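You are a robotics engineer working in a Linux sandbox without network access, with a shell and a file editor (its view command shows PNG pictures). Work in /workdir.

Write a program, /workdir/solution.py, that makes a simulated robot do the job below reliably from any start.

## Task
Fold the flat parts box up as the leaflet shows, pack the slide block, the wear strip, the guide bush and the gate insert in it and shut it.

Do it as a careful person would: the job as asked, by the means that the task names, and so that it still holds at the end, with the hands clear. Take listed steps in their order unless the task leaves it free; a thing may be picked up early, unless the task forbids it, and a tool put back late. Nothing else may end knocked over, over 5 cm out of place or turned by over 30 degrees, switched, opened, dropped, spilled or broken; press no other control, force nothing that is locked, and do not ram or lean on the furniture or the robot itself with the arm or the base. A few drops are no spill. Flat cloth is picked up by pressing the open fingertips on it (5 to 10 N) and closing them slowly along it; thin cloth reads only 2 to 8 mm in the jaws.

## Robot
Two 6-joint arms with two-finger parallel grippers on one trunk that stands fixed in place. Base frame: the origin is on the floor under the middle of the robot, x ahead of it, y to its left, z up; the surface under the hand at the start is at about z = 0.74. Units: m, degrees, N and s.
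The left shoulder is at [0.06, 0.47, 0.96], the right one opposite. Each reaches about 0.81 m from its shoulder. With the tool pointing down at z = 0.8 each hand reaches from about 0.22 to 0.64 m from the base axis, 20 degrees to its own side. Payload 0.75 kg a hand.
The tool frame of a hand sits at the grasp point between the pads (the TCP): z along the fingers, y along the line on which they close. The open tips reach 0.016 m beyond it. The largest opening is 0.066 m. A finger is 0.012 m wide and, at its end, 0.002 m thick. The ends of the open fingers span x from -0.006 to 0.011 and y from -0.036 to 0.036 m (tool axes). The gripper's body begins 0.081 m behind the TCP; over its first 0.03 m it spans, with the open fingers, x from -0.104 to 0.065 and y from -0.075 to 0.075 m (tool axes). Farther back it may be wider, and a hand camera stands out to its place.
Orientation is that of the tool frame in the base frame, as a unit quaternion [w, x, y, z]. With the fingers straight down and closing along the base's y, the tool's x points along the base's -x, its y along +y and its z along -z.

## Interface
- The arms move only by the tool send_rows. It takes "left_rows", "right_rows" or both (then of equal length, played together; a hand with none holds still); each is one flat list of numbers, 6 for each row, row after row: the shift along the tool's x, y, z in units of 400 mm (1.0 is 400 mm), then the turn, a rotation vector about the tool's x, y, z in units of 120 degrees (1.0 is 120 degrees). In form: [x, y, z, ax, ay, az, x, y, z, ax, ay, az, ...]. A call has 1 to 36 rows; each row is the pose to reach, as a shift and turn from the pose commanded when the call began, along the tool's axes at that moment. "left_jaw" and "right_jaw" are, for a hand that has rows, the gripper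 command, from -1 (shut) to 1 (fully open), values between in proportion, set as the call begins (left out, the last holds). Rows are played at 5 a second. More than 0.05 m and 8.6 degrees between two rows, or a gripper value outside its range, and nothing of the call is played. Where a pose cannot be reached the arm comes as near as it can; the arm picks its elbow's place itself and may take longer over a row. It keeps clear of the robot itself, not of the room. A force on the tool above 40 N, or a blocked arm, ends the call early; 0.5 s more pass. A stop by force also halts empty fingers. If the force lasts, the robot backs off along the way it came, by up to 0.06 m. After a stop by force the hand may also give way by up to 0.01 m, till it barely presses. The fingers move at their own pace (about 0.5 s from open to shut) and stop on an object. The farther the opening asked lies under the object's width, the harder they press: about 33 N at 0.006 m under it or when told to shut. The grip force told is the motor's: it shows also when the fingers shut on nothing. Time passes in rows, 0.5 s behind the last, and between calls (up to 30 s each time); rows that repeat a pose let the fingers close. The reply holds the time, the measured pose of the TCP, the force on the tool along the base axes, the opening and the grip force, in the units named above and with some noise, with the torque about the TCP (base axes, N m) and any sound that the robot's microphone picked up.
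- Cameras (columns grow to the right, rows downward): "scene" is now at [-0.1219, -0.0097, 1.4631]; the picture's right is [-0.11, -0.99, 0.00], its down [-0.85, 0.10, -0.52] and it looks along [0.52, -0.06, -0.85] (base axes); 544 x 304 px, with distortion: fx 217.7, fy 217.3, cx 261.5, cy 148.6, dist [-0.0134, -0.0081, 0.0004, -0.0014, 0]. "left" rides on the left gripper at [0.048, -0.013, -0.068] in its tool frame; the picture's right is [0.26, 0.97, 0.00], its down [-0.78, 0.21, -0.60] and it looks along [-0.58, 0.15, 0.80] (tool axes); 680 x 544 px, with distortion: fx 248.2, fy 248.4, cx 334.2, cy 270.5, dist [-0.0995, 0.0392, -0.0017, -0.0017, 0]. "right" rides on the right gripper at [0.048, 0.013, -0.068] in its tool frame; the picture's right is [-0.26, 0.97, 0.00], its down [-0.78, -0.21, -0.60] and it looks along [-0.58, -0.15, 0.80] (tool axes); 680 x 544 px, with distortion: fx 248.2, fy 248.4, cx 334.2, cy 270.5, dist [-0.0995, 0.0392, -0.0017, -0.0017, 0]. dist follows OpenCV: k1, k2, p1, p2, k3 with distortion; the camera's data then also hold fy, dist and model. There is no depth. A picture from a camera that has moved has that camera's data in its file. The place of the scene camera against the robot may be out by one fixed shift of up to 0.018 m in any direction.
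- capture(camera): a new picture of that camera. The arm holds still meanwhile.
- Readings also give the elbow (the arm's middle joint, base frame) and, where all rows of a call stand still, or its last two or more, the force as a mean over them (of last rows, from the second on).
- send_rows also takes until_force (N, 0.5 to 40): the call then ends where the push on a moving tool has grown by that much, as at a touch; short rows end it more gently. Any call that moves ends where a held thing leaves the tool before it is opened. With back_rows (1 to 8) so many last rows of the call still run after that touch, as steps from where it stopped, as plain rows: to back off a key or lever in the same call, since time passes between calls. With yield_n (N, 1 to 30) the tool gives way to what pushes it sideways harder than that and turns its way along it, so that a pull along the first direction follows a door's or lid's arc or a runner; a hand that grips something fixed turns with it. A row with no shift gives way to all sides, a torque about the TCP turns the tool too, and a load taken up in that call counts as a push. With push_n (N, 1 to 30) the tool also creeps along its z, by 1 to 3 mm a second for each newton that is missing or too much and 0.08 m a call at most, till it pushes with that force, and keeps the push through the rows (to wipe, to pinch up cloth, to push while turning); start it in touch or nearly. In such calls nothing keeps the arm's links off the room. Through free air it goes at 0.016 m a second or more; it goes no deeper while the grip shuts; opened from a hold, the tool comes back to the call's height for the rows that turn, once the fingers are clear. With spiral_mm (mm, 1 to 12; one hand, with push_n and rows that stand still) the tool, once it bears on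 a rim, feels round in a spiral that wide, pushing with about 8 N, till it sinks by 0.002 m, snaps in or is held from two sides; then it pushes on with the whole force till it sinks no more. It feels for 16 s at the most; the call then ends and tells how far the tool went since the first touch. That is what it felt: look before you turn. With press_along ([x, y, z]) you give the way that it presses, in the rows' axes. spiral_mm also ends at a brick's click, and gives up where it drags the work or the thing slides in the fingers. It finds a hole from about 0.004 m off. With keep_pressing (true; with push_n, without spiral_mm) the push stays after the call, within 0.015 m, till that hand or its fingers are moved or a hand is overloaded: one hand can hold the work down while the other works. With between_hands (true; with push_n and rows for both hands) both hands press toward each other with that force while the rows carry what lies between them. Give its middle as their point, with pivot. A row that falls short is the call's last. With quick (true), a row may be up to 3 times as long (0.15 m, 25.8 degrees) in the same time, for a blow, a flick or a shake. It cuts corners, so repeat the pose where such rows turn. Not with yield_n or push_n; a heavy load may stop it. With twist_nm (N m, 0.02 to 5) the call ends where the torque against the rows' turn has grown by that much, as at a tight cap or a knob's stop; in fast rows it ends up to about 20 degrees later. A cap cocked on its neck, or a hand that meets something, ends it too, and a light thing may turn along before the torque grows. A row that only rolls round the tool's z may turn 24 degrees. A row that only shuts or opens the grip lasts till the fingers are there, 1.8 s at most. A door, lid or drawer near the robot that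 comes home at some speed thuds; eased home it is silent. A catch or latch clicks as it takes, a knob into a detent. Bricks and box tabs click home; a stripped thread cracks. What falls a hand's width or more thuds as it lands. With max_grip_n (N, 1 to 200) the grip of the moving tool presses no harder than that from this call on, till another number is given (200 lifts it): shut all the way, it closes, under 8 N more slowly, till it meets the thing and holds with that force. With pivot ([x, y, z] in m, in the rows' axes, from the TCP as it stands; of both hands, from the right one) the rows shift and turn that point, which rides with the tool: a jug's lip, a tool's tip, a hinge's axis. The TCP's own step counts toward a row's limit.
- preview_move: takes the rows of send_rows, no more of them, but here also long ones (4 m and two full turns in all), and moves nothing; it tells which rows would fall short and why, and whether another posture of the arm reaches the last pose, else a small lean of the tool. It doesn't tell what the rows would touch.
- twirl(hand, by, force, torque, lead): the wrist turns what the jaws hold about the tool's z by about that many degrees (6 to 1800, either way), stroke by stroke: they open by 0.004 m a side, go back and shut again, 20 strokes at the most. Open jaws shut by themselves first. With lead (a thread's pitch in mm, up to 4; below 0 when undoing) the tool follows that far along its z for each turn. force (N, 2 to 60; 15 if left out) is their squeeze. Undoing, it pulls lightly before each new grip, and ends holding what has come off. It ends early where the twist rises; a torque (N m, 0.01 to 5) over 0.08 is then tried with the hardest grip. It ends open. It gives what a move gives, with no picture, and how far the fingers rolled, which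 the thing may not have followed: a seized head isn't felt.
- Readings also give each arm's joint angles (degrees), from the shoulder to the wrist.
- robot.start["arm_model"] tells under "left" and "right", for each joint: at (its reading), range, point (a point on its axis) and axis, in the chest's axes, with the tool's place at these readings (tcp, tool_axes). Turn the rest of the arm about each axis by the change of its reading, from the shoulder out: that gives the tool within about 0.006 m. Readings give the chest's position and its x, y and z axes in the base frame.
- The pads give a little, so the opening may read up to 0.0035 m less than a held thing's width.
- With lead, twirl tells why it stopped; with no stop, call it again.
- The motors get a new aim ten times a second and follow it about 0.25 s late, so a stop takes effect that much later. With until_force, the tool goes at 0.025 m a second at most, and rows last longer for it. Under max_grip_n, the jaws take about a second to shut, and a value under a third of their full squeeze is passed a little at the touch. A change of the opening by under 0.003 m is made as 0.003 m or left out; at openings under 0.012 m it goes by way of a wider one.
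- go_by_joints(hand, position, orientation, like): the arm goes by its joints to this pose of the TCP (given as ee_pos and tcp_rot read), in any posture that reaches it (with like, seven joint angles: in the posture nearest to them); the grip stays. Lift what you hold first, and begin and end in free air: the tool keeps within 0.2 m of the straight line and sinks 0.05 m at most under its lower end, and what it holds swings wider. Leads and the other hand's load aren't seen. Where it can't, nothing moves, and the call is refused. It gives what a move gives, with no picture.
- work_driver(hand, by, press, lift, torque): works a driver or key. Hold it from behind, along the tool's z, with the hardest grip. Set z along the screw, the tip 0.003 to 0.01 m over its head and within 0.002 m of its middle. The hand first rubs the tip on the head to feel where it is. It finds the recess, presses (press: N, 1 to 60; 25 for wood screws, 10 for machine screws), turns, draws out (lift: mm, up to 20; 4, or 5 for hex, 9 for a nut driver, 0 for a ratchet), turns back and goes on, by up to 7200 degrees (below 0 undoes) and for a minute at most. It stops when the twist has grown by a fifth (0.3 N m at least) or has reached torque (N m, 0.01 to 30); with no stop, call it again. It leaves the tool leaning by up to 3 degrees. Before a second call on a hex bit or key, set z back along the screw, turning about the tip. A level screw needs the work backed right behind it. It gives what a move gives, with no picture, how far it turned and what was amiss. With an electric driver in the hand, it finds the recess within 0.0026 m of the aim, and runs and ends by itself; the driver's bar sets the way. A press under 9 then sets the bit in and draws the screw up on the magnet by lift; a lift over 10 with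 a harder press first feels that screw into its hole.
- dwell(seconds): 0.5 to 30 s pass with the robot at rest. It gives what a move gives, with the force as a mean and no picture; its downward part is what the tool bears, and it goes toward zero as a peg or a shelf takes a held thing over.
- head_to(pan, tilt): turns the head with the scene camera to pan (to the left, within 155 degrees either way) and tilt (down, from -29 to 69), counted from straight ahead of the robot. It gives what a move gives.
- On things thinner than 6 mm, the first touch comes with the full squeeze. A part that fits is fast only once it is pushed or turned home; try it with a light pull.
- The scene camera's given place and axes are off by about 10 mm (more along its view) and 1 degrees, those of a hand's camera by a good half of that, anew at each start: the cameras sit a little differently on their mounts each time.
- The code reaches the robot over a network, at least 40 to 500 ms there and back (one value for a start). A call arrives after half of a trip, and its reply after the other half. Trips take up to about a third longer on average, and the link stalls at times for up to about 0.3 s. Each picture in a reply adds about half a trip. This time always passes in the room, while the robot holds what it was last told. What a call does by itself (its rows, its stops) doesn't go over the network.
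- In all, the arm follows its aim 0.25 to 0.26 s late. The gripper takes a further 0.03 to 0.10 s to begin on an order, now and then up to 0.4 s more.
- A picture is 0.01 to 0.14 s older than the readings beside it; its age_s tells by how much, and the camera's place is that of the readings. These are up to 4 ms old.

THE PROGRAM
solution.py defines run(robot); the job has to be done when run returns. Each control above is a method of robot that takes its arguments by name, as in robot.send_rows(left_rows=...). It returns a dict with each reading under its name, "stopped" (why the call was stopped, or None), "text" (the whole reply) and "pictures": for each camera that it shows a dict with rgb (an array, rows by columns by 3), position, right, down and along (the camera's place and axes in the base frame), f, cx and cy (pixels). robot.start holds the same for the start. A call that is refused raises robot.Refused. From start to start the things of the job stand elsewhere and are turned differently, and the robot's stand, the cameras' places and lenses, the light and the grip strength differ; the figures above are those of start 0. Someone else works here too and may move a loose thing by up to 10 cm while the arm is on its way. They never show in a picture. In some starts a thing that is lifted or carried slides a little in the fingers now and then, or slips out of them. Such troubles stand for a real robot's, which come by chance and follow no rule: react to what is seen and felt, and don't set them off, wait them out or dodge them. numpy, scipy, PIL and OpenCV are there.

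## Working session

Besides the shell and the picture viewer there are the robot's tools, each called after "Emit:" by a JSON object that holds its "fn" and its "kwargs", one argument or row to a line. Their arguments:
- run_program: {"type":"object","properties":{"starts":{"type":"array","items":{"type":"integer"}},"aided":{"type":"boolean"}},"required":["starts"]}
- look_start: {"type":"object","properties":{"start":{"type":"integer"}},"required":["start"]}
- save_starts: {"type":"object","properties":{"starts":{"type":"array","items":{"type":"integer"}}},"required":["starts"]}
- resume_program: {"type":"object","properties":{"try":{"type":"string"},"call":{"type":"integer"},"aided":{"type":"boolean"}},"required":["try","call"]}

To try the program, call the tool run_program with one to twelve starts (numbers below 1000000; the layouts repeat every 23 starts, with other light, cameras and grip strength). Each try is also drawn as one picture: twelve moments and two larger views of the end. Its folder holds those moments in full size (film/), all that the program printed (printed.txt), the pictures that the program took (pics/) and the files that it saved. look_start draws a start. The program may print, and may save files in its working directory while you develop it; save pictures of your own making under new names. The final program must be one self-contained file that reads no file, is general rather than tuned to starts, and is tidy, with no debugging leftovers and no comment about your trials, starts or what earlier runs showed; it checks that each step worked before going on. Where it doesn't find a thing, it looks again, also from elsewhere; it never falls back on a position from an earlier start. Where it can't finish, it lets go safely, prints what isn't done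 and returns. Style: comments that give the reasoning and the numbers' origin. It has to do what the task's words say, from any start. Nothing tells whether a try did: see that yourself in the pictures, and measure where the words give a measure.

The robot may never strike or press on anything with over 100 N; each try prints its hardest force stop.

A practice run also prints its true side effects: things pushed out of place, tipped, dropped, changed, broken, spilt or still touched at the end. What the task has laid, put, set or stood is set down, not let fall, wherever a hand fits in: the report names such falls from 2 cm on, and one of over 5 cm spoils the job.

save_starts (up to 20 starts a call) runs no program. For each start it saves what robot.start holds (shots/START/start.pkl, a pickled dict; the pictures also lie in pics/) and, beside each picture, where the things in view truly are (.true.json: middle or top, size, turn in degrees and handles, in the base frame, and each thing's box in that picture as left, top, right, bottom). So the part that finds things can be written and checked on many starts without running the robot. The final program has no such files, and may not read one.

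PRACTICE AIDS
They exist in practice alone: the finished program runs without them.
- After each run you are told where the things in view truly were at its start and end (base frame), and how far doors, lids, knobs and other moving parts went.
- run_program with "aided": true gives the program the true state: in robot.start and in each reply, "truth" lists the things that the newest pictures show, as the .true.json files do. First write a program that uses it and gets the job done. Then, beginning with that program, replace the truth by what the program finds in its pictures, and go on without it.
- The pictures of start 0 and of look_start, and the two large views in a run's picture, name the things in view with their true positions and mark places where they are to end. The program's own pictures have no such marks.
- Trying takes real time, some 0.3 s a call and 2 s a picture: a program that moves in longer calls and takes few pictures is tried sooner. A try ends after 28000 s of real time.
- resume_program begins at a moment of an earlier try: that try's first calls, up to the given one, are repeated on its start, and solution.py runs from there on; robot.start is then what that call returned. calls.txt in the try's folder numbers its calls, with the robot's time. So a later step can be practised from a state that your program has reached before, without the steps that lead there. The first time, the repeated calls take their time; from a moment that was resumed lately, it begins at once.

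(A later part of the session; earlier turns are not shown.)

```bash
cd /workdir; cp dev/solution_084.py solution.py; cp -r src dev/src_085; for s in $(seq 143 154); do echo "== $s"; grep -E "DROP|PACK FAILED|GAVE UP|^END" runs/085_start$s/log.txt | sed 's/ \+/ /g' | cut -c1-175; done
```

```text
== 143
 DROP slide block edge 3 from [ -57.1 -124.8 92. ] to [ -54.3 -120.3 19. ] tilt 22 [0.337, -0.022, 0.759]
PACK FAILED slide block test time cap {'name': 'slide block', 'centre': [0.335, -0.023, 0.759], 'size': [0.05, 0.032, 0.018], 'yaw': 22.0, 'tilt': 20, 'foot_top_z': [0.74, 0.7
 DROP wear strip edge 12 from [-63.6 -95.8 91. ] to [-55.9 -74.9 23. ] tilt 37 [0.347, -0.054, 0.763]
GAVE UP shut the lid the lid does not stay shut Traceback (most recent call last):
END FAILED t=2722 real 4886 [280 -304 741 y169 t0] RS=91 LS=91 BW=78 WT=84 RBE=89 LBE=89 LID=49 FLAP=57 RW=89 LW=89
== 144
 DROP slide block edge 19 from [-111.4 -114.6 92. ] to [-101.8 -105.1 9. ] tilt 0 [0.398, -0.024, 0.749]
 DROP wear strip edge 26 from [-27.6 -97.1 91. ] to [-35. -87.5 8. ] tilt 0 [0.327, -0.024, 0.748]
 DROP guide bush edge 19 from [-48.3 -99.7 92. ] to [-24.7 -92. 18. ] tilt 90 [0.32, -0.028, 0.758]
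 DROP gate insert edge 18 from [-51.2 -98.4 91.5] to [-48.2 -93.4 8. ] tilt 0 [0.341, -0.017, 0.748]
END DONE t=1680 real 2721 [336 -128 741 y-156 t0] RS=89 BW=87 WT=80 RBE=90 LBE=90 RFE=90 LID=93 RW=92
== 145
 DROP slide block edge 19 from [-110.5 -79.2 92. ] to [-135.3 -35.6 16. ] tilt 90 [0.446, -0.066, 0.756]
 DROP wear strip edge 26 from [-79.5 -60.4 91. ] to [-82.3 -59.2 61. ] tilt 5 [0.386, -0.034, 0.801]
 DROP guide bush edge 5 from [-103.9 -119.9 92. ] to [-108.1 -122.1 21. ] tilt 0 [0.383, 0.034, 0.761]
 DROP gate insert edge 21 from [-87.8 -57.8 91.5] to [-91.2 -55.4 61. ] tilt 6 [0.395, -0.034, 0.801]
END DONE t=1844 real 3221 [337 -126 741 y-155 t0] RS=89 BW=87 WT=79 RBE=90 LBE=90 RFE=90 LID=92 RW=89 LW=92
== 146
 DROP slide block edge 21 from [-45.8 -58.5 92. ] to [-46.3 -44.2 28. ] tilt 90 [0.368, -0.101, 0.768]
PACK FAILED slide block test time cap {'name': 'slide block', 'centre': [0.375, -0.126, 0.768], 'size': [0.05, 0.032, 0.018], 'yaw': 114.0, 'tilt': 90, 'foot_top_z': [0.743, 0
PACK FAILED gate insert test time cap {'name': 'gate insert', 'centre': [0.355, 0.021, 0.76], 'size': [0.034, 0.034, 0.017], 'yaw': 14.0, 'tilt': 0, 'foot_top_z': [0.752, 0.76
GAVE UP shut the lid the box cannot be made out Traceback (most recent call last):
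END FAILED t=1748 real 4477 [300 -158 741 y-165 t0] RS=89 LS=89 BW=51 WT=79 RBE=86 LBE=86 LID=51 FLAP=41 RW=92 LW=88
== 147
 DROP slide block edge 10 from [-103.5 -52.4 92. ] to [-101.6 -57. 26. ] tilt 55 [0.364, -0.018, 0.766]
PACK FAILED slide block test time cap {'name': 'slide block', 'centre': [0.363, -0.018, 0.764], 'size': [0.05, 0.032, 0.018], 'yaw': -62.0, 'tilt': 57, 'foot_top_z': [0.74, 0.
GAVE UP shut the lid the box cannot be made out Traceback (most recent call last):
END FAILED t=1838 real 4399 [298 -140 741 y-151 t0] RS=89 BW=51 WT=80 RBE=86 LBE=86 LID=53 FLAP=35 RW=94 LW=93
== 148
 DROP slide block edge 18 from [-118.1 -83.2 92. ] to [-113.3 -80.8 16. ] tilt 15 [0.4, 0.02, 0.756]
 DROP wear strip edge 14 from [-159.4 -50.5 86. ] to [-116.4 -35.5 8. ] tilt 180 [0.413, -0.021, 0.748]
 DROP guide bush edge 6 from [-165.6 -69.2 32. ] to [-161.5 -66. 17. ] tilt 31 [0.42, 0.023, 0.757]
 DROP gate insert edge 15 from [-129.4 -106. 91.5] to [-107.3 -83. 8. ] tilt 180 [0.364, 0.01, 0.748]
GAVE UP shut the lid the box cannot be made out Traceback (most recent call last):
END FAILED t=2274 real 4779 [305 -91 741 y-150 t0] RS=91 BW=90 RBE=90 LBE=90 LID=85 FLAP=22 RW=89
== 149
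 DROP slide block edge 6 from [-157.5 -169.5 32. ] to [-150.7 -167.6 18. ] tilt 19 [0.411, 0.064, 0.758]
PACK FAILED slide block test time cap {'name': 'slide block', 'centre': [0.405, 0.059, 0.757], 'size': [0.05, 0.032, 0.018], 'yaw': 52.0, 'tilt': 16, 'foot_top_z': [0.74, 0.77
 DROP wear strip edge 13 from [-187.9 -62.7 74.3] to [-184.3 -57.4 15. ] tilt 17 [0.459, 0.028, 0.755]
 DROP guide bush edge 17 from [-147.6 -89.7 90.8] to [-344.2 327.2 18. ] tilt 90 [0.765, -0.255, 0.758]
PACK FAILED guide bush the guide bush was not found {'name': 'guide bush', 'centre': [0.765, -0.255, 0.758], 'size': [0.036, 0.036, 0.018], 'yaw': 168.0, 'tilt': 90, 'foot_top
PACK FAILED gate insert test time cap {'name': 'gate insert', 'centre': [0.463, 0.114, 0.76], 'size': [0.034, 0.034, 0.017], 'yaw': 10.0, 'tilt': 0, 'foot_top_z': [0.752, 0.76
GAVE UP shut the lid the box cannot be made out Traceback (most recent call last):
END FAILED t=2496 real 5253 [313 -31 741 y-132 t0] LS=90 FW=90 WT=78 IW=101 RBE=88 LID=53 FLAP=30 RW=89 LW=91
== 150
 DROP slide block edge 12 from [-198.9 -130.1 32. ] to [-196. -126.4 18. ] tilt 19 [0.457, 0.097, 0.758]
 DROP wear strip edge 25 from [-136.2 -196.4 32. ] to [-133.1 -192.4 14. ] tilt 14 [0.373, 0.13, 0.754]
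 DROP guide bush edge 14 from [-184.8 -145.2 32. ] to [-177.2 -139.4 15. ] tilt 20 [0.435, 0.101, 0.755]
END DONE t=2150 real 3970 [346 -116 741 y-152 t0] RS=92 BW=88 WT=82 RBE=90 LBE=90 RFE=90 LID=95 RW=90
== 151
 DROP slide block edge 20 from [-106.3 -18.9 92. ] to [-159.3 14. 9. ] tilt 180 [0.461, -0.063, 0.749]
 DROP wear strip edge 24 from [-70.2 -93.9 91. ] to [-68. -93.2 15. ] tilt 14 [0.333, -0.004, 0.755]
 DROP guide bush edge 21 from [-99. -66.9 92. ] to [-373.1 183.7 18. ] tilt 90 [0.731, -0.175, 0.758]
PACK FAILED guide bush test time cap {'name': 'guide bush', 'centre': [0.731, -0.178, 0.757], 'size': [0.036, 0.036, 0.018], 'yaw': 134.0, 'tilt': 90, 'foot_top_z': [0.735, 0.
 DROP gate insert edge 17 from [ -77.1 -119. 91.5] to [-55.5 -94.6 17. ] tilt 90 [0.333, -0.033, 0.757]
END DONE t=2133 real 3400 [317 -148 741 y-158 t0] RS=89 LS=89 BW=87 WT=76 RBE=90 LBE=89 LID=92 FLAP=87 RW=94
== 152
 DROP slide block edge 5 from [-170.8 -166.5 32. ] to [-168.9 -162.6 19. ] tilt 25 [0.421, 0.07, 0.759]
PACK FAILED slide block test time cap {'name': 'slide block', 'centre': [0.421, 0.063, 0.757], 'size': [0.05, 0.032, 0.018], 'yaw': 90.0, 'tilt': 20, 'foot_top_z': [0.74, 0.77
 DROP wear strip edge 17 from [-177.4 -151.8 32. ] to [-160. -104.1 17. ] tilt 20 [0.435, 0.012, 0.757]
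GAVE UP shut the lid the box cannot be made out Traceback (most recent call last):
END FAILED t=2147 real 4286 [330 -164 741 y-160 t0] RS=89 BW=51 WT=83 RBE=86 LBE=86 LID=52 FLAP=33 RW=93 LW=94
== 153
 DROP slide block edge 7 from [-202.9 -171.8 69. ] to [-205. -159.4 16. ] tilt 15 [0.455, 0.126, 0.756]
 DROP wear strip edge 17 from [-147.2 -180.4 69.9] to [-143.9 -176.9 14. ] tilt 14 [0.392, 0.116, 0.754]
PACK FAILED wear strip test time cap {'name': 'wear strip', 'centre': [0.408, 0.111, 0.754], 'size': [0.054, 0.028, 0.016], 'yaw': -57.0, 'tilt': 13, 'foot_top_z': [0.74, 0.76
 DROP guide bush edge 7 from [-224.3 -166.3 32. ] to [-222.2 -160. 16. ] tilt 25 [0.47, 0.134, 0.756]
GAVE UP shut the lid the box cannot be made out Traceback (most recent call last):
END FAILED t=2355 real 4729 [383 -172 741 y-145 t0] RS=91 BW=86 RBE=89 LBE=89 RFE=90 LID=82 FLAP=19 RW=89
== 154
 DROP slide block edge 12 from [-185.1 -66.4 76.5] to [-183.6 -63.4 16. ] tilt 16 [0.478, -0.028, 0.756]
PACK FAILED slide block test time cap {'name': 'slide block', 'centre': [0.478, -0.028, 0.756], 'size': [0.05, 0.032, 0.018], 'yaw': 126.0, 'tilt': 16, 'foot_top_z': [0.74, 0.
 DROP wear strip edge 10 from [-103.9 -78.9 91. ] to [-99.4 -78.5 15. ] tilt 23 [0.386, 0.009, 0.755]
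PACK FAILED wear strip test time cap {'name': 'wear strip', 'centre': [0.39, 0.012, 0.755], 'size': [0.054, 0.028, 0.016], 'yaw': 160.0, 'tilt': 38, 'foot_top_z': [0.74, 0.77]
GAVE UP shut the lid the box cannot be made out Traceback (most recent call last):
END FAILED t=2513 real 4856 [306 -65 741 y-136 t0] RS=91 LS=91 BW=51 WT=79 RBE=88 LID=52 FLAP=35 RW=89 LW=89
```

```bash
cd /workdir; python3 dev/show.py 85:144,145,148,150,151,153 17 17 | grep -v -E "Traceback|File |^ *(raise|self\.|job\.|return|\^|~)" | cut -c1-150 | head -230
```

```text
== 085_start144
STEP 17 shut the lid call 1025 t=1598 real 2539
 shut
 [-2 -0 -1]
 pinch [2 -2 0] 48.6
 pinch [2 -3 -0] 44.4
 pinch [3 -4. -0] 40.9
 pinch [4 -5 -0] 36.0
 pinch [6. -6 -0. ] 26.9
 [6 -6 0] [-6 -8 2]
 [6 -6 -0] [-5 -10 2]
 [6 -6. -0] [-5 -11 2]
 [0 -2 -3]
 seen 1065 fit 0.95 doubt 0 err -1 1 0 RBE-6 LBE-4 | [337 -127 y-156] BW=87 RBE=90 LBE=90 LID=93 FLAP=87 RW=92 LW=92
END DONE t=1680 real 2721 [336 -128 741 y-156 t0] RS=89 BW=87 WT=80 RBE=90 LBE=90 RFE=90 LID=93 RW=92
== 085_start145
STEP 17 shut the lid call 1049 t=1759 real 3028
 shut
 [-3. 0 -1]
 pinch [1 -2 -1] 48.9
 pinch [1 -3. -1] 45.1
 pinch [2 -3. -1] 40.5
 pinch [3 -4 -2] 35.9
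 pinch [5 -5. -1] 29.2
 [5 -5 -1] [-5 -9 2]
 [6 -5 -2] [-5 -10 3. ]
 [6 -5 -0] [-5 -12 3]
 [1 -2 -5. ]
 seen 1087 fit 0.96 doubt 0 err -0 -1 1 RBE-6 LBE-5 | [336 -123 y-155] BW=87 RBE=90 LBE=90 LID=92 FLAP=87 RW=89 LW=92
END DONE t=1844 real 3221 [337 -126 741 y-155 t0] RS=89 BW=87 WT=79 RBE=90 LBE=90 RFE=90 LID=92 RW=89 LW=92
== 085_start148
STEP 17 shut the lid call 1108 t=1780 real 2853
 shut
 [-3 1 -1. ]
 pinch [3. -2 -1] 48.9
 pinch [4 -3 -1] 45.1
 pinch [4 -3 -2] 40.2
 pinch [5 -4 -2] 34.4
 pinch [7 -6 -2] 29.3
 [9. -5 -1] [-5 -8 2]
 [7 -5. -7] [-5 -9 10]
 STOP stopped in row 3 (right hand): the held thing left the tool; 
 pinch [5 -6 3] 23.5
 [5 -4 -0] [-5. -8 6]
 [3 -3 -8] [-7 -13 19]
 pinch [6 -7 2] 19.5
 [4 -3 -1. ] [-5 -9 6]
 [2 -3 -10] [-6 -13 20]
 MISHAP the lid has come down on a wall
 seen 1150 fit 0.96 doubt 1 err 0 -1 0 | [324 -136 y-148] BW=48 RBE=86 LBE=86 LID=43 RW=90
 shut
 [-2 -0 -4. ]
 pinch [2 -1 -1] 48.4
 pinch [2 -3 -1] 44.5
 pinch [3 -4 -1] 40.7
 pinch [4 -5 -2] 36.1
 STOP stopped in row 3 (right hand): the held thing left the tool; 
 pinch [6 -5 2] 28.1
 [2 -1 2] [-7 -10 5]
 [1 -0 -6] [-9 -14 17]
 STOP stopped in row 5 (right hand): the held thing left the tool; 
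 pinch [4 -3. 1. ] 25.1
 [4 -3 -0] [-5 -9 5. ]
 [6. -5 -0] [-4 -6 5]
 [6 -7 -2] [-5 -6 8]
 [0 -1 -8]
 seen 1198 fit 0.77 doubt 1 err 1 1 -0 FLAP+25 RBE-4 LBE-3 WRONG | [333 -150 y-147] RS=92 BW=51 WT=77 IW=102 RBE=88 LBE=88 LID=53 FLAP=32
 seen 1201 fit 0.77 doubt 1 err 1 1 -0 FLAP+25 RBE-4 LBE-3 WRONG | [333 -150 y-147]
 seen 1210 fit 0.76 doubt 1 err 1 1 -0 FLAP+26 RBE-4 LBE-3 WRONG | [333 -150 y-147]
 seen 1210 fit 0.75 doubt 8 err 1 1 -0 FLAP+26 RFE-8 RBE+20 LFE-6 LBE-33 LW-21 WRONG | [333 -150 y-147]
 search 0.40
 search 0.40
 search 0.39
 search 0.44
 search 0.31
 seen 1221 fit 0.74 doubt 1 err 2 2 -0 BW+10 LID-13 FLAP+25 RBE-4 LBE-3 WRONG | [333 -150 y-147]
 seen 1221 fit 0.91 doubt 8 err 2 1 -0 BW+37 LID+39 FLAP+54 RFE-8 RW-17 LFE-7 LBE-9 LW-19 WRONG | [333 -150 y-147]
 seen 1227 fit 0.79 doubt 1 err 2 1 -0 BW-5 LID+5 FLAP+26 RFE-8 RW-17 LFE-7 LBE-9 LW-19 WRONG | [333 -150 y-147]
 shut
 seen 1230 fit 0.75 err 2 1 -0 BW-4 LID+5 FLAP+26 RFE-8 RW-16 LFE-7 LBE-9 LW-19 WRONG | [333 -150 y-147]
 [-18 4 -17]
 pinch [4 -2 -5] 48.6
 pinch [6 0 1. ] 44.5
 pinch [5. -0. 1] 40.5
 pinch [5 -0 0] 35.6
 pinch [4 0 1] 28.6
 [4 0 0] [-4 -10 2]
 [4 0. 0] [-3 -10. 3]
 [4 -0 -2] [-5 -11 6. ]
 [3 1 -7. ]
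 seen 1269 fit 0.37 doubt 0 err 23 -36 0 BW-3 LID+6 FLAP+63 RFE-7 RBE-4 RW-15 LFE-7 LBE-11 LW-19 WRONG | [306 -93 y-150] LS=92 BW=90 RBE=90 LBE=90 LID
 seen 1272 fit 0.52 doubt 0 err 1 -0 1 FLAP+63 RFE-8 RBE-4 RW-15 LFE-7 LBE-10 LW-19 WRONG | [306 -93 y-150]
 seen 1281 fit 0.54 doubt 0 err 1 0 1 FLAP+63 RFE-8 RBE-4 RW-15 LFE-7 LBE-11 LW-19 WRONG | [306 -93 y-150]
 seen 1281 fit 0.28 doubt 8 err -3 -14 9 BW-3 LID-5 FLAP+67 RFE+21 RBE-5 RW-15 LFE-7 LBE-11 LW-33 WRONG | [306 -93 y-150]
 search 0.60
 search 0.60
 search 0.57
 search 0.28
 search 0.28
 seen 1292 fit 0.67 doubt 0 err 1 1 1 FLAP+63 RFE-8 RBE-4 RW-15 LFE-7 LBE-11 LW-19 WRONG | [306 -93 y-150]
 seen 1292 fit 0.68 doubt 7 err 1 1 1 FLAP+63 RBE-10 RW-9 LFE-36 LBE-11 LW-4 WRONG | [306 -93 y-150]
<run_path>.GiveUp: the box cannot be made out

END FAILED t=2274 real 4779 [305 -91 741 y-150 t0] RS=91 BW=90 RBE=90 LBE=90 LID=85 FLAP=22 RW=89
== 085_start150
STEP 17 shut the lid call 1263 t=1926 real 3453
 shut
 [-3 1. -1]
 pinch [3 -3 -1] 48.4
 pinch [4. -4 -1] 44.6
 pinch [4 -4 -1] 40.8
 pinch [5 -6 -1] 36.0
 pinch [7 -6 -1] 27.4
 [8 -7 -1] [-5 -10 2]
 [8 -6 -7] [-7 -12 9]
 pinch [10 -9. -0] 25.2
 [9 -6. -0] [-5 -11 1]
 [7 -5 -7] [-6 -14. 11]
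 pinch [10 -8 -0] 21.6
 [10 -7 -1] [-6. -11 2. ]
 [9. -7 -8] [-7 -13 10]
 MISHAP the lid has come down on a wall
 seen 1305 fit 0.90 doubt 1 err -0 -0 0 | [330 -107 y-154] BW=48 RBE=86 LBE=86 LID=42 RW=92 LW=91
 shut
 seen 1308 fit 0.90 err -0 -1 0 LW+3 | [330 -107 y-154]
 [-1 -3 -5]
 pinch [1. -1 -0] 49.2
 pinch [1 -2 -0] 45.4
 pinch [3. -3 -1] 40.6
 pinch [3 -4 -1] 35.8
 pinch [5 -5 -1] 27.6
 [6 -5 -0] [-6. -9 2]
 [5 -5 -7] [-8 -12 10]
 pinch [8 -8 0] 25.6
 [7 -6 -1] [-5 -9 3. ]
 [6 -5 -7] [-5 -11 11. ]
 pinch [7. -6 -0] 20.8
 [7 -5 -1] [-6. -9 2]
 [6 -5 -5] [-7 -10 8]
 [6 -6. -11] [-6 -12 13]
 MISHAP the lid has come down on a wall
 seen 1344 fit 0.89 doubt 1 err 1 0 -0 RBE-5 LW+5 | [336 -122 y-153] RS=91 RBE=88 LID=44
 shut
 seen 1347 fit 0.89 err 0 -0 -0 RBE-5 LW+6 | [336 -122 y-153]
 [-10 0. -10]
 pinch [1 -3. -1] 49.2
 pinch [2 -3 -2] 44.8
 pinch [4. -5 -2] 39.0
 pinch [5 -5 -2] 34.4
 pinch [6 -5 -1] 28.8
 [6 -5 -1] [-4 -6 4]
 [6 -4 -0] [-5 -9 3]
 [6 -4 -0] [-5 -10 2]
 [0 0 0]
 seen 1379 fit 0.95 doubt 0 err 0 -1 -0 RBE-7 LBE-3 LW+6 | [339 -114 y-152] LS=92 BW=88 RBE=90 LBE=90 LID=95 FLAP=84 RW=90
END DONE t=2150 real 3970 [346 -116 741 y-152 t0] RS=92 BW=88 WT=82 RBE=90 LBE=90 RFE=90 LID=95 RW=90
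== 085_start151
STEP 17 shut the lid call 1081 t=2046 real 3256
 shut
 seen 1084 fit 0.86 err 1 0 1 IW-4 | [320 -140 y-159]
 [-2 1. -0]
 pinch [-0 -2 -2] 48.6
 pinch [0 -3 -2] 44.8
 pinch [0 -3 -2] 38.1
 pinch [1 -4 -2] 34.3
 pinch [4 -6 -2] 27.3
 [4 -5 -2] [-4 -7 2]
 [4 -6. -2] [-5 -8 2]
 [4 -5 -1] [-4 -8 2]
 [1. -2 -4]
 seen 1117 fit 0.93 doubt 0 err -1 1 1 IW-4 RBE-6 LBE-4 | [321 -146 y-158] BW=87 WT=76 IW=103 RBE=90 LBE=89 LID=92 FLAP=87
END DONE t=2133 real 3400 [317 -148 741 y-158 t0] RS=89 LS=89 BW=87 WT=76 RBE=90 LBE=89 LID=92 FLAP=87 RW=94
== 085_start153
STEP 17 shut the lid call 1190 t=1854 real 3323
 shut
 [-4 -0 -1]
 pinch [2 -3 0] 48.7
 pinch [3. -4 -0. ] 44.7
 pinch [3 -4 -0] 40.9
 pinch [3 -5 -0] 36.2
 pinch [5 -5 0] 27.5
 [5 -5 -0] [-6 -11 1]
 [4 -5 -7] [-7 -12 11. ]
 pinch [6 -7 2] 25.5
 [6 -6 -0] [-5 -11 1]
 [6 -6 -6] [-6 -12 10]
 pinch [7 -7 2] 21.7
 [6 -6 -0] [-6 -11 2]
 [6 -6 -5. ] [-6 -12 8]
 [5 -6 -9] [-5 -9. 13]
 MISHAP the lid has come down on a wall
 seen 1232 fit 0.95 doubt 1 err 0 0 1 | [335 -112 y-154] BW=48 RBE=86 LBE=86 LID=44
 shut
 [-6 -1 -7]
 pinch [1 -3 -1] 49.3
 pinch [2 -4 -2] 44.7
 pinch [4 -4 -2] 41.2
 pinch [5 -5 -1] 36.2
 pinch [6 -6 -0] 27.5
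 [4 -4 0] [-5 -11 1]
 [3 -4 -7] [-8 -14. 13]
 pinch [6. -6 0] 25.5
 [5 -5 -0] [-5 -11 2]
 [5. -5 -6] [-6 -11 10. ]
 pinch [6. -6 2] 20.9
 [5 -5 -0] [-6 -10 2]
 [4 -5 -4] [-7 -11 9]
 [3 -5 -9] [-8 -14 14]
 MISHAP the lid has come down on a wall
 seen 1274 fit 0.93 doubt 1 err 1 0 1 RBE-4 | [344 -124 y-152] RS=92 RBE=88
 shut
 seen 1277 fit 0.91 err 1 -0 0 RBE-4 | [344 -124 y-152]
 [-4 0 -5]
 pinch [1 -2 -0] 49.3
 pinch [3 -3 0] 45.5
 pinch [3 -3 -0] 40.9
 pinch [4 -5 -0] 37.1
 pinch [4 -3 -0] 27.3
 [5 -4 0] [-6. -10 2]
 [4. -4. -6] [-7 -12. 12. ]
 pinch [5 -3 1] 24.9
 [5 -3 -1] [-5 -8 2]
 [4 -3 -6] [-7 -11 12. ]
 pinch [5 -4 1] 20.9
 [5 -3 1] [-6 -10 2]
 [4 -2 -5] [-6 -12 10]
 [3 -2 -10] [-7 -12 15]
 MISHAP the lid has come down on a wall
 seen 1313 fit 0.90 doubt 1 err 0 1 0 | [353 -139 y-150] LS=92 LBE=88
 shut
```

```bash
cd /workdir; cmp solution.py dev/solution_084.py && echo same; wc -l solution.py; grep -n "def shut" -A 140 dev/src_084/*job*.py | head -220; ls dev/src_084
```

```text
same
2382 solution.py
469:    def shut(self):
470-        hands = self.hands
471-
472-        def close():
473-            self.approach(Lid(hands, hands.right, self.box).hover)
474-            Lid(hands, hands.right, self.box).close()
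475-            self.box = self.box.bent(**outcomes[0])
476-
477-        # Shut, ajar with the flap behind the wall, or sprung open. An open box also shows most of
478-        # a shut one's borders, so the fit has to be better than usual, and no part may be in sight.
479-        outcomes = [dict(back=88, lid=93, flap=86), dict(back=87, lid=86, flap=86), dict(back=86, lid=79, flap=90),
480-                    dict(back=50, lid=48, flap=(20, 70)), dict(back=(14, 70), lid=(-10, 60), flap=58)]
481-        self.park(hands.left)
482-        for _ in range(7):
483-            if Lid(hands, hands.right, self.box).ease < 4 * DEG:
484-                self.stand(FOR_PACKING, lambda box: Lid(hands, hands.right, box).ease)
485-            log(' shut')  #DBG
486-            self.attempt(close, outcomes, count=3, least=0.82)
487-            if self.angle("back") + self.angle("lid") > 176:
488-                if not search_parts(self.views[-3:], self.box.frame[:3, 3], 50 * MM, self.box):
489-                    return
490-                self.look_over(outcomes[3:])
491-        raise GiveUp("the lid does not stay shut")
492-
493-    def steps(self):
494-        return ([("find the box", self.survey)]
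495-                + [(f"raise the {side} side", lambda side=side: self.crease(side + " side", 0, FOR_SIDES, 78, stages=PRESS_DOWN)) for side in SIDES]
496-                + [(f"turn the {ear} in", lambda ear=ear: self.ear(ear)) for ear in EARS]
497-                + [("crease the inner wall", lambda: self.crease("inner", 0, FOR_FRONT, 62, 140)),
498-                   ("roll the front wall and lock its tabs", self.roll)]
499-                + [(f"fold the {side} wing", lambda side=side: self.crease(side + " wing", 0.2, FOR_WINGS, 85, stages=PRESS_FLAT)) for side in SIDES]
500-                + [("fold the flap", lambda: self.crease("flap", 0, FOR_FLAP, 50, 113)), ("raise the back wall", self.raise_back)]
501-                + [(f"pack the {name}", lambda name=name: self.pack(name)) for name in PARTS]
502-                + [("shut the lid", self.shut)])
503-
504-
505-def moved(a, b):
506-    return np.hypot(a.x - b.x, a.y - b.y) > 10 * MM or abs(wrap(a.yaw - b.yaw)) > 4 * DEG
507-
508-
509-def run(robot):
510-    job = Job(robot)
511-    job, first = begin(job, robot)  #DBG
512-    to_do = job.steps()
513-    to_do = to_do[first:LAST]  #DBG
514-    try:
515-        while to_do:
516-            checkpoint(job, to_do[0][0])  #DBG
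517-            job.carry_out(to_do[0][1])
518-            to_do.pop(0)
519-        print("The box is folded, packed and shut.")
520-    except Exception as why:   # whatever the cause, the hands must let go and stand clear
521-        print(f"Stopped: {why}. Not done: " + "; ".join(what for what, _ in to_do) + ".")
522-        log('GAVE UP', to_do[0][0], why, traceback.format_exc())  #DBG
523-        job.let_go()
524-    try:
525-        job.park(*job.hands.arms)
526-    except Mishap as why:
527-        print("The hands could not go home:", why)
528-    finish(job, to_do)  #DBG
a_head.py
b_box.py
c_view.py
d_arm.py
e_see.py
f_survey.py
g_follow.py
h_bench.py
i_fold.py
j_roll.py
k_pack.py
m_shut.py
n_job.py
```

```bash
cd /workdir; cat dev/src_084/m_shut.py; python3 dev/show.py 85:148 17 17 | cut -c1-220 | head -90
```

```text
# ---------------------------------------------------------------- shutting the lid
class Lid:
    """One finger pushes the lid over from behind while the other tucks the flap in ahead of it.

    A state is the back wall's angle, the lid's, and how far the hand's lean lags behind the lid (degrees)."""
    PUSH = [(75, 12, 30), (89, 28, 50), (90, 55, 93)]
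    DOWN = [(89, 78, 44), (89, 80, 70), (89, 84, 95), (89, 93, 92)]

    def __init__(self, hands, arm, box):
        self.hands, self.arm, self.box = hands, arm, box
        back, lid = box.folds["back"] / DEG, box.folds["lid"] / DEG
        self.tucked = back + lid > 162   # the flap's tip passes the wall's top at 161 degrees
        self.start = (back, lid, 85 if self.tucked else 15)
        self.ease, self.side = max((self.ease_with(side), side) for side in (1, -1))
        self.approach = self.behind(*self.start, 0, gap=14).T
        self.hover = raised(backed(self.approach, 55 * MM), 0.05 if self.tucked else 0.12)

    def ease_with(self, side):
        self.side = side
        return self.arm.path_ease([self.behind(*state, 0).T for state in [self.start] + self.PUSH + self.DOWN])

    def behind(self, back, lid, lag, opening, gap=0, press=0):
        """The pushing fingertip on the lid's outer face, 32 mm from the flap."""
        panel = self.box.bent(back=back, lid=lid).panel_poses()["lid"]
        R = self.box.frame[:3, :3] @ turn(X * (back + lid - 90 - lag) * DEG) @ axes(-Z, self.side * Y)
        at = finger(self.side, opening)
        return Push(placed(carry(panel, crease_line("flap")[0] * Y - np.array([0, 32, gap]) * MM), R, at), panel[:3, 2] * press, at)

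    def through(self, states, opening, **more):
        path = []
        for a, b in zip(np.array(states), np.array(states[1:])):
            n = int(abs(b[0] + b[1] - a[0] - a[1]) / 3.5 + abs(b[2] - a[2]) / 8) + 1
            path += [self.behind(*(a + (b - a) * (k + 1) / n), opening, **more) for k in range(n)]
        self.hands.slide(self.arm, path)
        log('    ', peek(self.hands, self.arm), self.arm.lag() / MM)  #DBG

    def pinch(self, back, lid, flap):
        """One tip behind the lid and one outside the flap, and the opening that this takes."""
        poses = self.box.bent(back=back, lid=lid, flap=flap).panel_poses()
        crease = crease_line("flap")[0] * Y
        on_lid, on_flap = carry(poses["lid"], crease - Y * 32 * MM), carry(poses["flap"], crease + Y * 26 * MM)
        across = on_lid - on_flap
        opening, R = np.linalg.norm(across), axes(np.cross(across, self.box.frame[:3, 0]), self.side * across)
        return placed(on_lid, R, finger(self.side, opening)), opening

    def push_over(self):
        hands, arm = self.hands, self.arm
        self.through([self.start] + self.PUSH, 0, gap=2)
        for opening in np.array([15, 30, 45, 58]) * MM:
            hands.play(arm, [self.behind(*self.PUSH[-1], opening)], opening)
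        hands.play(arm, [self.behind(90, 55, lag, opening) for lag in (87, 80, 73, 68)])
        hands.settle(arm, finger(self.side, opening))

    def tuck(self):
        """The flap rests wide open, so that its spring holds the shut lid; it is pinched in only to pass the wall.

        Up to a right angle the corner slips ahead of the fingers, so the flap stays some 20 degrees short of its aim."""
        hands, arm = self.hands, self.arm
        for lid, flap in ((57, 72), (59, 85), (61, 98), (62, 110)):
            goal, opening = self.pinch(89, lid, flap)
            hands.slide(arm, [goal] * 2, jaw=opening)
            log('     pinch', peek(hands, arm), arm.lag() / MM, '%.1f' % (arm.width / MM))  #DBG
        for flap in (127, 136, 145):
            goal, opening = self.pinch(89, 63, flap)
            hands.slide(arm, line(arm.aim, goal, 5 * MM) + [goal], jaw=opening)
            log('     pinch', peek(hands, arm), arm.lag() / MM, '%.1f' % (arm.width / MM))  #DBG
            for lids in ((65, 67, 69), (71, 73, 75), (76, 77, 78)):
                hands.slide(arm, [self.pinch(89, lid, flap)[0] for lid in lids])
                log('    ', peek(hands, arm), arm.lag() / MM, arm.force)  #DBG
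                if arm.lag()[2] < -6 * MM:
                    break
            else:
                return
        raise Mishap("the lid has come down on a wall")

    def close(self):
        hands, arm = self.hands, self.arm
        hands.move(arm, backed(self.approach, 55 * MM), step=20 * MM, jaw=0, max_grip_n=FULL_GRIP)
        hands.settle(arm)
        hands.move(arm, self.approach)
        if self.tucked:
            self.through([self.start, self.DOWN[-1]], 0, press=1)
        else:
            self.push_over()
            self.tuck()
            self.through(self.DOWN, arm.width, press=1)
        hands.slide(arm, [self.behind(*self.DOWN[-1], arm.width, press=force) for force in (4, 6, 6)])
        hands.move(arm, raised(arm.aim, 30 * MM), step=4 * MM)
        hands.move(arm, raised(arm.aim, 70 * MM), step=20 * MM)
== 085_start148
STEP 17 shut the lid call 1108 t=1780 real 2853
 shut
 [-3 1 -1. ]
 pinch [3. -2 -1] 48.9
 pinch [4 -3 -1] 45.1
 pinch [4 -3 -2] 40.2
 pinch [5 -4 -2] 34.4
 pinch [7 -6 -2] 29.3
 [9. -5 -1] [-5 -8 2]
 [7 -5. -7] [-5 -9 10]
 STOP stopped in row 3 (right hand): the held thing left the tool; 
 pinch [5 -6 3] 23.5
 [5 -4 -0] [-5. -8 6]
 [3 -3 -8] [-7 -13 19]
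 pinch [6 -7 2] 19.5
 [4 -3 -1. ] [-5 -9 6]
 [2 -3 -10] [-6 -13 20]
 MISHAP the lid has come down on a wall
 seen 1150 fit 0.96 doubt 1 err 0 -1 0 | [324 -136 y-148] BW=48 RBE=86 LBE=86 LID=43 RW=90
 shut
 [-2 -0 -4. ]
 pinch [2 -1 -1] 48.4
 pinch [2 -3 -1] 44.5
 pinch [3 -4 -1] 40.7
 pinch [4 -5 -2] 36.1
 STOP stopped in row 3 (right hand): the held thing left the tool; 
 pinch [6 -5 2] 28.1
 [2 -1 2] [-7 -10 5]
 [1 -0 -6] [-9 -14 17]
 STOP stopped in row 5 (right hand): the held thing left the tool; 
 pinch [4 -3. 1. ] 25.1
 [4 -3 -0] [-5 -9 5. ]
 [6. -5 -0] [-4 -6 5]
 [6 -7 -2] [-5 -6 8]
 [0 -1 -8]
 seen 1198 fit 0.77 doubt 1 err 1 1 -0 FLAP+25 RBE-4 LBE-3 WRONG | [333 -150 y-147] RS=92 BW=51 WT=77 IW=102 RBE=88 LBE=88 LID=53 FLAP=32
 seen 1201 fit 0.77 doubt 1 err 1 1 -0 FLAP+25 RBE-4 LBE-3 WRONG | [333 -150 y-147]
 seen 1210 fit 0.76 doubt 1 err 1 1 -0 FLAP+26 RBE-4 LBE-3 WRONG | [333 -150 y-147]
 seen 1210 fit 0.75 doubt 8 err 1 1 -0 FLAP+26 RFE-8 RBE+20 LFE-6 LBE-33 LW-21 WRONG | [333 -150 y-147]
 search 0.40
 search 0.40
 search 0.39
 search 0.44
 search 0.31
 seen 1221 fit 0.74 doubt 1 err 2 2 -0 BW+10 LID-13 FLAP+25 RBE-4 LBE-3 WRONG | [333 -150 y-147]
 seen 1221 fit 0.91 doubt 8 err 2 1 -0 BW+37 LID+39 FLAP+54 RFE-8 RW-17 LFE-7 LBE-9 LW-19 WRONG | [333 -150 y-147]
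 seen 1227 fit 0.79 doubt 1 err 2 1 -0 BW-5 LID+5 FLAP+26 RFE-8 RW-17 LFE-7 LBE-9 LW-19 WRONG | [333 -150 y-147]
 shut
 seen 1230 fit 0.75 err 2 1 -0 BW-4 LID+5 FLAP+26 RFE-8 RW-16 LFE-7 LBE-9 LW-19 WRONG | [333 -150 y-147]
 [-18 4 -17]
 pinch [4 -2 -5] 48.6
 pinch [6 0 1. ] 44.5
 pinch [5. -0. 1] 40.5
 pinch [5 -0 0] 35.6
 pinch [4 0 1] 28.6
 [4 0 0] [-4 -10 2]
 [4 0. 0] [-3 -10. 3]
 [4 -0 -2] [-5 -11 6. ]
 [3 1 -7. ]
 seen 1269 fit 0.37 doubt 0 err 23 -36 0 BW-3 LID+6 FLAP+63 RFE-7 RBE-4 RW-15 LFE-7 LBE-11 LW-19 WRONG | [306 -93 y-150] LS=92 BW=90 RBE=90 LBE=90 LID=85 FLAP=22
 seen 1272 fit 0.52 doubt 0 err 1 -0 1 FLAP+63 RFE-8 RBE-4 RW-15 LFE-7 LBE-10 LW-19 WRONG | [306 -93 y-150]
 seen 1281 fit 0.54 doubt 0 err 1 0 1 FLAP+63 RFE-8 RBE-4 RW-15 LFE-7 LBE-11 LW-19 WRONG | [306 -93 y-150]
 seen 1281 fit 0.28 doubt 8 err -3 -14 9 BW-3 LID-5 FLAP+67 RFE+21 RBE-5 RW-15 LFE-7 LBE-11 LW-33 WRONG | [306 -93 y-150]
 search 0.60
 search 0.60
 search 0.57
 search 0.28
 search 0.28
 seen 1292 fit 0.67 doubt 0 err 1 1 1 FLAP+63 RFE-8 RBE-4 RW-15 LFE-7 LBE-11 LW-19 WRONG | [306 -93 y-150]
 seen 1292 fit 0.68 doubt 7 err 1 1 1 FLAP+63 RBE-10 RW-9 LFE-36 LBE-11 LW-4 WRONG | [306 -93 y-150]
GAVE UP shut the lid the box cannot be made out Traceback (most recent call last):
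 File "solution.py", line 2450, in run
 job.carry_out(to_do[0][1])
 ~~~~~~~~~~~~~^^^^^^^^^^^^^
 File "solution.py", line 2094, in carry_out
 return step()
 File "solution.py", line 2419, in shut
 self.attempt(close, outcomes, count=3, least=0.82)
 ~~~~~~~~~~~~^^^^^^^^^^^^^^^^^^^^^^^^^^^^^^^^^^^^^^
 File "solution.py", line 2082, in attempt
 return self.look_over(outcomes, count, least)
 ~~~~~~~~~~~~~~^^^^^^^^^^^^^^^^^^^^^^^^
 File "solution.py", line 2041, in look_over
 raise GiveUp("the box cannot be made out")
<run_path>.GiveUp: the box cannot be made out

END FAILED t=2274 real 4779 [305 -91 741 y-150 t0] RS=91 BW=90 RBE=90 LBE=90 LID=85 FLAP=22 RW=89
```

```bash
cd /workdir; grep -n "def attempt" -A 50 dev/src_084/n_job.py; grep -n "def look_over" -A 40 dev/src_084/n_job.py;  grep -n "def carry_out" -A 30 dev/src_084/n_job.py; grep -n "def crease" -A 40 dev/src_084/n_job.py
```

```text
142:    def attempt(self, action, outcomes=AS_IT_WAS, count=1, least=GOOD_FIT):
143-        """Do something to the box, then see what has come of it."""
144-        hands, self.stumbled = self.hands, False
145-        for step in (action, lambda: None, lambda: None):
146-            try:
147-                step()
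148-                self.views = [hands.look(hands.right)]
149-                return self.look_over(outcomes, count, least)
150-            except Mishap as why:
151-                print("mishap:", why)
152-                log('  MISHAP', why)  #DBG
153-                self.stumbled = True
154-                self.let_go()
155-        raise GiveUp("the right hand cannot move freely")
156-
157-    def carry_out(self, step):
158-        """A mishap outside a step's own attempts, as on the way to a look, begins the step anew."""
159-        for _ in range(2):
160-            try:
161-                return step()
162-            except Mishap as why:
163-                print("beginning the step again:", why)
164-                log('  AGAIN', why)  #DBG
165-                self.let_go()
166-        step()
167-
168-    def stand(self, wanted, ease, drift=(0, 0, 0)):
169-        """Slide the box to where the next step has room and ease, unless it has them already."""
170-        def slide():
171-            means = (Tow if upright_sides(self.box) else Drag)(self.hands, self.hands.right, self.bench.route(self.box, place))
172-            self.approach(means.hover)
173-            means.run(self.bench.route(self.box, place))
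174-            self.box = place.changed(self.box.folds)
175-
176-        for _ in range(4):
177-            place = self.bench.stand(self.box, wanted, ease, drift, not self.stumbled)
178-            if not moved(self.box, place):
179-                return
180-            log(' slide to', bstr(place)[:24])  #DBG
181-            self.attempt(slide)
182-
183-    # ---- folding
184-    def angle(self, name):
185-        return self.box.folds[name] / DEG
186-
187-    def prise_up(self, name, along, wanted, ease=lambda box: np.inf):
188-        """Bring a flat panel to rest at 20 degrees or more, so that a finger fits under its edge."""
189-        def fork(box):
190-            return Fork(self.hands, self.hands.right, box, name, along)
191-
192-        def pump():
87:    def look_over(self, outcomes=AS_IT_WAS, count=2, least=GOOD_FIT):
88-        """Find the box after it was touched. If it is not as expected, look from elsewhere, then allow
89-        for knocks to any standing panel, then search the table."""
90-        self.take_overviews(outcomes, count)
91-        if self.fits(24 * MM, outcomes, least):
92-            return
93-        self.views = self.views[-count:]
94-        self.take_overviews(outcomes, 1)
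95-        if self.fits(40 * MM, outcomes, least):
96-            return
97-        locked = family("front") + upright_sides(self.box) if self.angle("front") > 84 else []
98-        loose = {name: (int(self.angle(name)) - 30, int(self.angle(name)) + 30) for name in CREASES
99-                 if self.angle(name) > 10 and name not in locked}
100-        for lost in (False, True):
101-            if lost:
102-                self.search_table(outcomes)
103-            self.views = []
104-            self.take_overviews(outcomes, 3)
105-            if (self.fits(40 * MM, outcomes, least - 0.06, np.inf)
106-                    or self.fits(40 * MM, [{**loose, **outcome} for outcome in outcomes], least - 0.06, np.inf)):
107-                return
108-        raise GiveUp("the box cannot be made out")
109-
110-    def approach(self, T):
111-        """Bring the right hand over its work, and make sure from there that the box is still where it was."""
112-        arm, planned = self.hands.right, self.box
113-        self.hands.go(arm, T)
114-        self.views.append(self.hands.look(arm))
115-        if not self.fits(8 * MM):
116-            self.views = []
117-            self.look_over()
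118-            self.hands.go(arm, T)
119-        if moved(planned, self.box):
120-            raise Mishap("the box has been moved")
121-
122-    # ---- trying, and trying again
123-    def let_go(self):
124-        """Open a little, draw the fingers straight out and rise; the left hand goes home.
125-
126-        At the end of its reach a hand can leave only by coming nearer to its shoulder."""
127-        hands = self.hands
157:    def carry_out(self, step):
158-        """A mishap outside a step's own attempts, as on the way to a look, begins the step anew."""
159-        for _ in range(2):
160-            try:
161-                return step()
162-            except Mishap as why:
163-                print("beginning the step again:", why)
164-                log('  AGAIN', why)  #DBG
165-                self.let_go()
166-        step()
167-
168-    def stand(self, wanted, ease, drift=(0, 0, 0)):
169-        """Slide the box to where the next step has room and ease, unless it has them already."""
170-        def slide():
171-            means = (Tow if upright_sides(self.box) else Drag)(self.hands, self.hands.right, self.bench.route(self.box, place))
172-            self.approach(means.hover)
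173-            means.run(self.bench.route(self.box, place))
174-            self.box = place.changed(self.box.folds)
175-
176-        for _ in range(4):
177-            place = self.bench.stand(self.box, wanted, ease, drift, not self.stumbled)
178-            if not moved(self.box, place):
179-                return
180-            log(' slide to', bstr(place)[:24])  #DBG
181-            self.attempt(slide)
182-
183-    # ---- folding
184-    def angle(self, name):
185-        return self.box.folds[name] / DEG
186-
187-    def prise_up(self, name, along, wanted, ease=lambda box: np.inf):
211:    def crease(self, name, along, wanted, enough, deepest=136, stages=None):
212-        """Fold a panel until it rests at `enough` degrees."""
213-        def grip(box, depth=22 * MM):
214-            states = [box.changed({name: angle * DEG}) for angle in np.linspace(50, deepest, 4)]
215-            return edge_grip(self.hands, self.hands.right, name, along, states, depth)
216-
217-        def bend():
218-            steep = self.angle(name) > 50
219-            held = grip(self.box, 13 * MM if steep and stages else 22 * MM)
220-            self.approach(raised(held.tool(self.box.changed({name: 90 * DEG})), 80 * MM) if steep else held.hover)
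221-            if steep:
222-                held.take(self.box, 40 * MM)
223-                held.check()
224-            else:
225-                held.scoop(self.box, self.box.changed({name: max(self.angle(name) + 10, min(self.angle(name) + 27, 55)) * DEG}))
226-            self.box = held.box
227-            held.bend(90, 2)
228-            held.bend(deepest)
229-            if steep and stages:
230-                return held.flatten(stages)
231-            held.bend(0.6 * (deepest - 15) + 6, 1)
232-            if not stages:
233-                return held.release(44 * MM)
234-            held.take_higher(9 * MM)
235-            held.bend(deepest)
236-            held.flatten(stages)
237-
238-        for _ in range(6):
239-            self.prise_up(name, along, wanted, lambda box: grip(box).ease)
240-            self.stand(wanted, lambda box: grip(box).ease)
241-            log(' bend', name)  #DBG
242-            self.attempt(bend, [{name: (0, 110), **{ear: (-16, 0) for ear in family(name)[1:]}}])
243-            if self.angle(name) >= enough:
244-                return
245-        raise GiveUp(f"the {name} does not stay up")
246-
247-    def ear(self, name):
248-        side = PANELS[name][0]
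249-
250-        def grip(box):
251-            return ear_grip(self.hands, self.hands.right, box, name)
```

```bash
cd /workdir; ls -d tries/* 2>/dev/null | tail -3; for r in 080 081 082 083 084 085; do for d in $(ls -d */${r}_start* 2>/dev/null); do n=$(grep -c "come down on a wall" $d/printed.txt); s=$(grep -c "^ shut" $d/printed.txt); echo -n "$(basename $d):$n/$s "; done; echo; done; for s in 143 153; do python3 dev/show.py 85:$s 17 17 | cut -c1-150 | head -42; done
```

```text
080_start69:0/0 080_start71:0/0 080_start72:1/0 080_start75:0/0 080_start77:0/0 080_start81:0/0 080_start83:1/0 080_start86:0/0 080_start87:0/0 080_start88:0/0 080_start90:0/0 080_start91:0/0 
081_start100:0/0 081_start101:0/0 081_start102:0/0 081_start103:0/0 081_start105:0/0 081_start107:0/0 081_start108:0/0 081_start112:0/0 081_start93:0/0 081_start96:0/0 081_start97:0/0 081_start99:0/0 
082_start113:0/0 082_start114:0/0 082_start115:0/0 082_start116:2/0 082_start117:0/0 082_start118:0/0 082_start119:1/0 082_start120:1/0 082_start121:4/0 082_start122:0/0 082_start123:0/0 082_start124:7/0 
083_start125:1/0 083_start126:0/0 083_start127:1/0 083_start128:0/0 083_start129:0/0 083_start130:2/0 083_start131:4/0 083_start132:1/0 083_start133:2/0 083_start134:0/0 083_start135:0/0 083_start136:3/0 
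084_start200:1/0 084_start201:0/0 084_start202:1/0 084_start203:0/0 084_start204:0/0 084_start205:0/0 084_start206:0/0 084_start207:0/0 084_start208:0/0 084_start209:0/0 084_start210:0/0 084_start211:2/0 
085_start143:7/0 085_start144:0/0 085_start145:0/0 085_start146:0/0 085_start147:0/0 085_start148:1/0 085_start149:0/0 085_start150:2/0 085_start151:0/0 085_start152:0/0 085_start153:4/0 085_start154:0/0 
== 085_start143
STEP 17 shut the lid call 1305 t=2073 real 3467
 shut
 [-1 0 -0]
 pinch [-1 -0 -1] 48.8
 pinch [-1 -1 -0] 45.0
 pinch [-1 -2 -1] 40.3
 pinch [-0 -3 -1] 36.7
 STOP stopped in row 4 (right hand): the held thing left the tool; 
 pinch [1. -1 -0] 29.0
 [1 -1 1] [-6 -9 1]
 [1 -0 -7] [-9. -12 14]
 STOP stopped in row 5 (right hand): the held thing left the tool; 
 pinch [2 -4 2] 24.8
 [2. -3 0] [-6 -10 3]
 [1 -1 -8] [-7 -10 17]
 pinch [2 -3. 1] 21.8
 [2 -1 1] [-6 -9 4]
 [1 -0 -8] [-9 -12 16. ]
 MISHAP the lid has come down on a wall
 seen 1351 fit 0.82 doubt 3 err 1 -1 -0 BW+13 LID-17 WRONG | [304 -189 y174] BW=48 RBE=86 LBE=86 LID=43 RW=91
 seen 1354 fit 0.83 doubt 3 err 1 -0 -0 BW+13 LID-17 WRONG | [304 -189 y174]
 seen 1363 fit 0.81 doubt 3 err 1 -0 -0 BW+12 LID-17 WRONG | [304 -189 y174]
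 shut
 seen 1366 fit 0.78 err 1 -0 -0 BW+12 LID-16 WRONG | [304 -189 y174]
 [-1 -1 -3. ]
 pinch [-0 0. -0] 49.1
 pinch [-0 -0 -1] 45.4
 pinch [-0 -1 -1] 40.7
 pinch [-0 -2 -1] 36.0
 pinch [-0 -2. -0] 29.2
 [0 -2 -1] [-5 -7 2]
 [-0 -2 -8] [-5 -8 12]
 pinch [0 -3 -0] 25.6
 [0 -1 -1. ] [-5 -8 2]
 [0 -0 -8] [-7 -9 14. ]
 pinch [0 -3 -1] 21.4
 [0 -1 -1] [-5 -8 2]
 [0 -0 -8] [-8. -10 15]
 MISHAP the lid has come down on a wall
 seen 1400 fit 0.90 doubt 1 err 0 1 -0 | [299 -209 y173] LS=91 LBE=88
 shut
== 085_start153
STEP 17 shut the lid call 1190 t=1854 real 3323
 shut
 [-4 -0 -1]
 pinch [2 -3 0] 48.7
 pinch [3. -4 -0. ] 44.7
 pinch [3 -4 -0] 40.9
 pinch [3 -5 -0] 36.2
 pinch [5 -5 0] 27.5
 [5 -5 -0] [-6 -11 1]
 [4 -5 -7] [-7 -12 11. ]
 pinch [6 -7 2] 25.5
 [6 -6 -0] [-5 -11 1]
 [6 -6 -6] [-6 -12 10]
 pinch [7 -7 2] 21.7
 [6 -6 -0] [-6 -11 2]
 [6 -6 -5. ] [-6 -12 8]
 [5 -6 -9] [-5 -9. 13]
 MISHAP the lid has come down on a wall
 seen 1232 fit 0.95 doubt 1 err 0 0 1 | [335 -112 y-154] BW=48 RBE=86 LBE=86 LID=44
 shut
 [-6 -1 -7]
 pinch [1 -3 -1] 49.3
 pinch [2 -4 -2] 44.7
 pinch [4 -4 -2] 41.2
 pinch [5 -5 -1] 36.2
 pinch [6 -6 -0] 27.5
 [4 -4 0] [-5 -11 1]
 [3 -4 -7] [-8 -14. 13]
 pinch [6. -6 0] 25.5
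 [5 -5 -0] [-5 -11 2]
 [5. -5 -6] [-6 -11 10. ]
 pinch [6. -6 2] 20.9
 [5 -5 -0] [-6 -10 2]
 [4 -5 -4] [-7 -11 9]
 [3 -5 -9] [-8 -14 14]
 MISHAP the lid has come down on a wall
 seen 1274 fit 0.93 doubt 1 err 1 0 1 RBE-4 | [344 -124 y-152] RS=92 RBE=88
 shut
 seen 1277 fit 0.91 err 1 -0 0 RBE-4 | [344 -124 y-152]
 [-4 0 -5]
 pinch [1 -2 -0] 49.3
```

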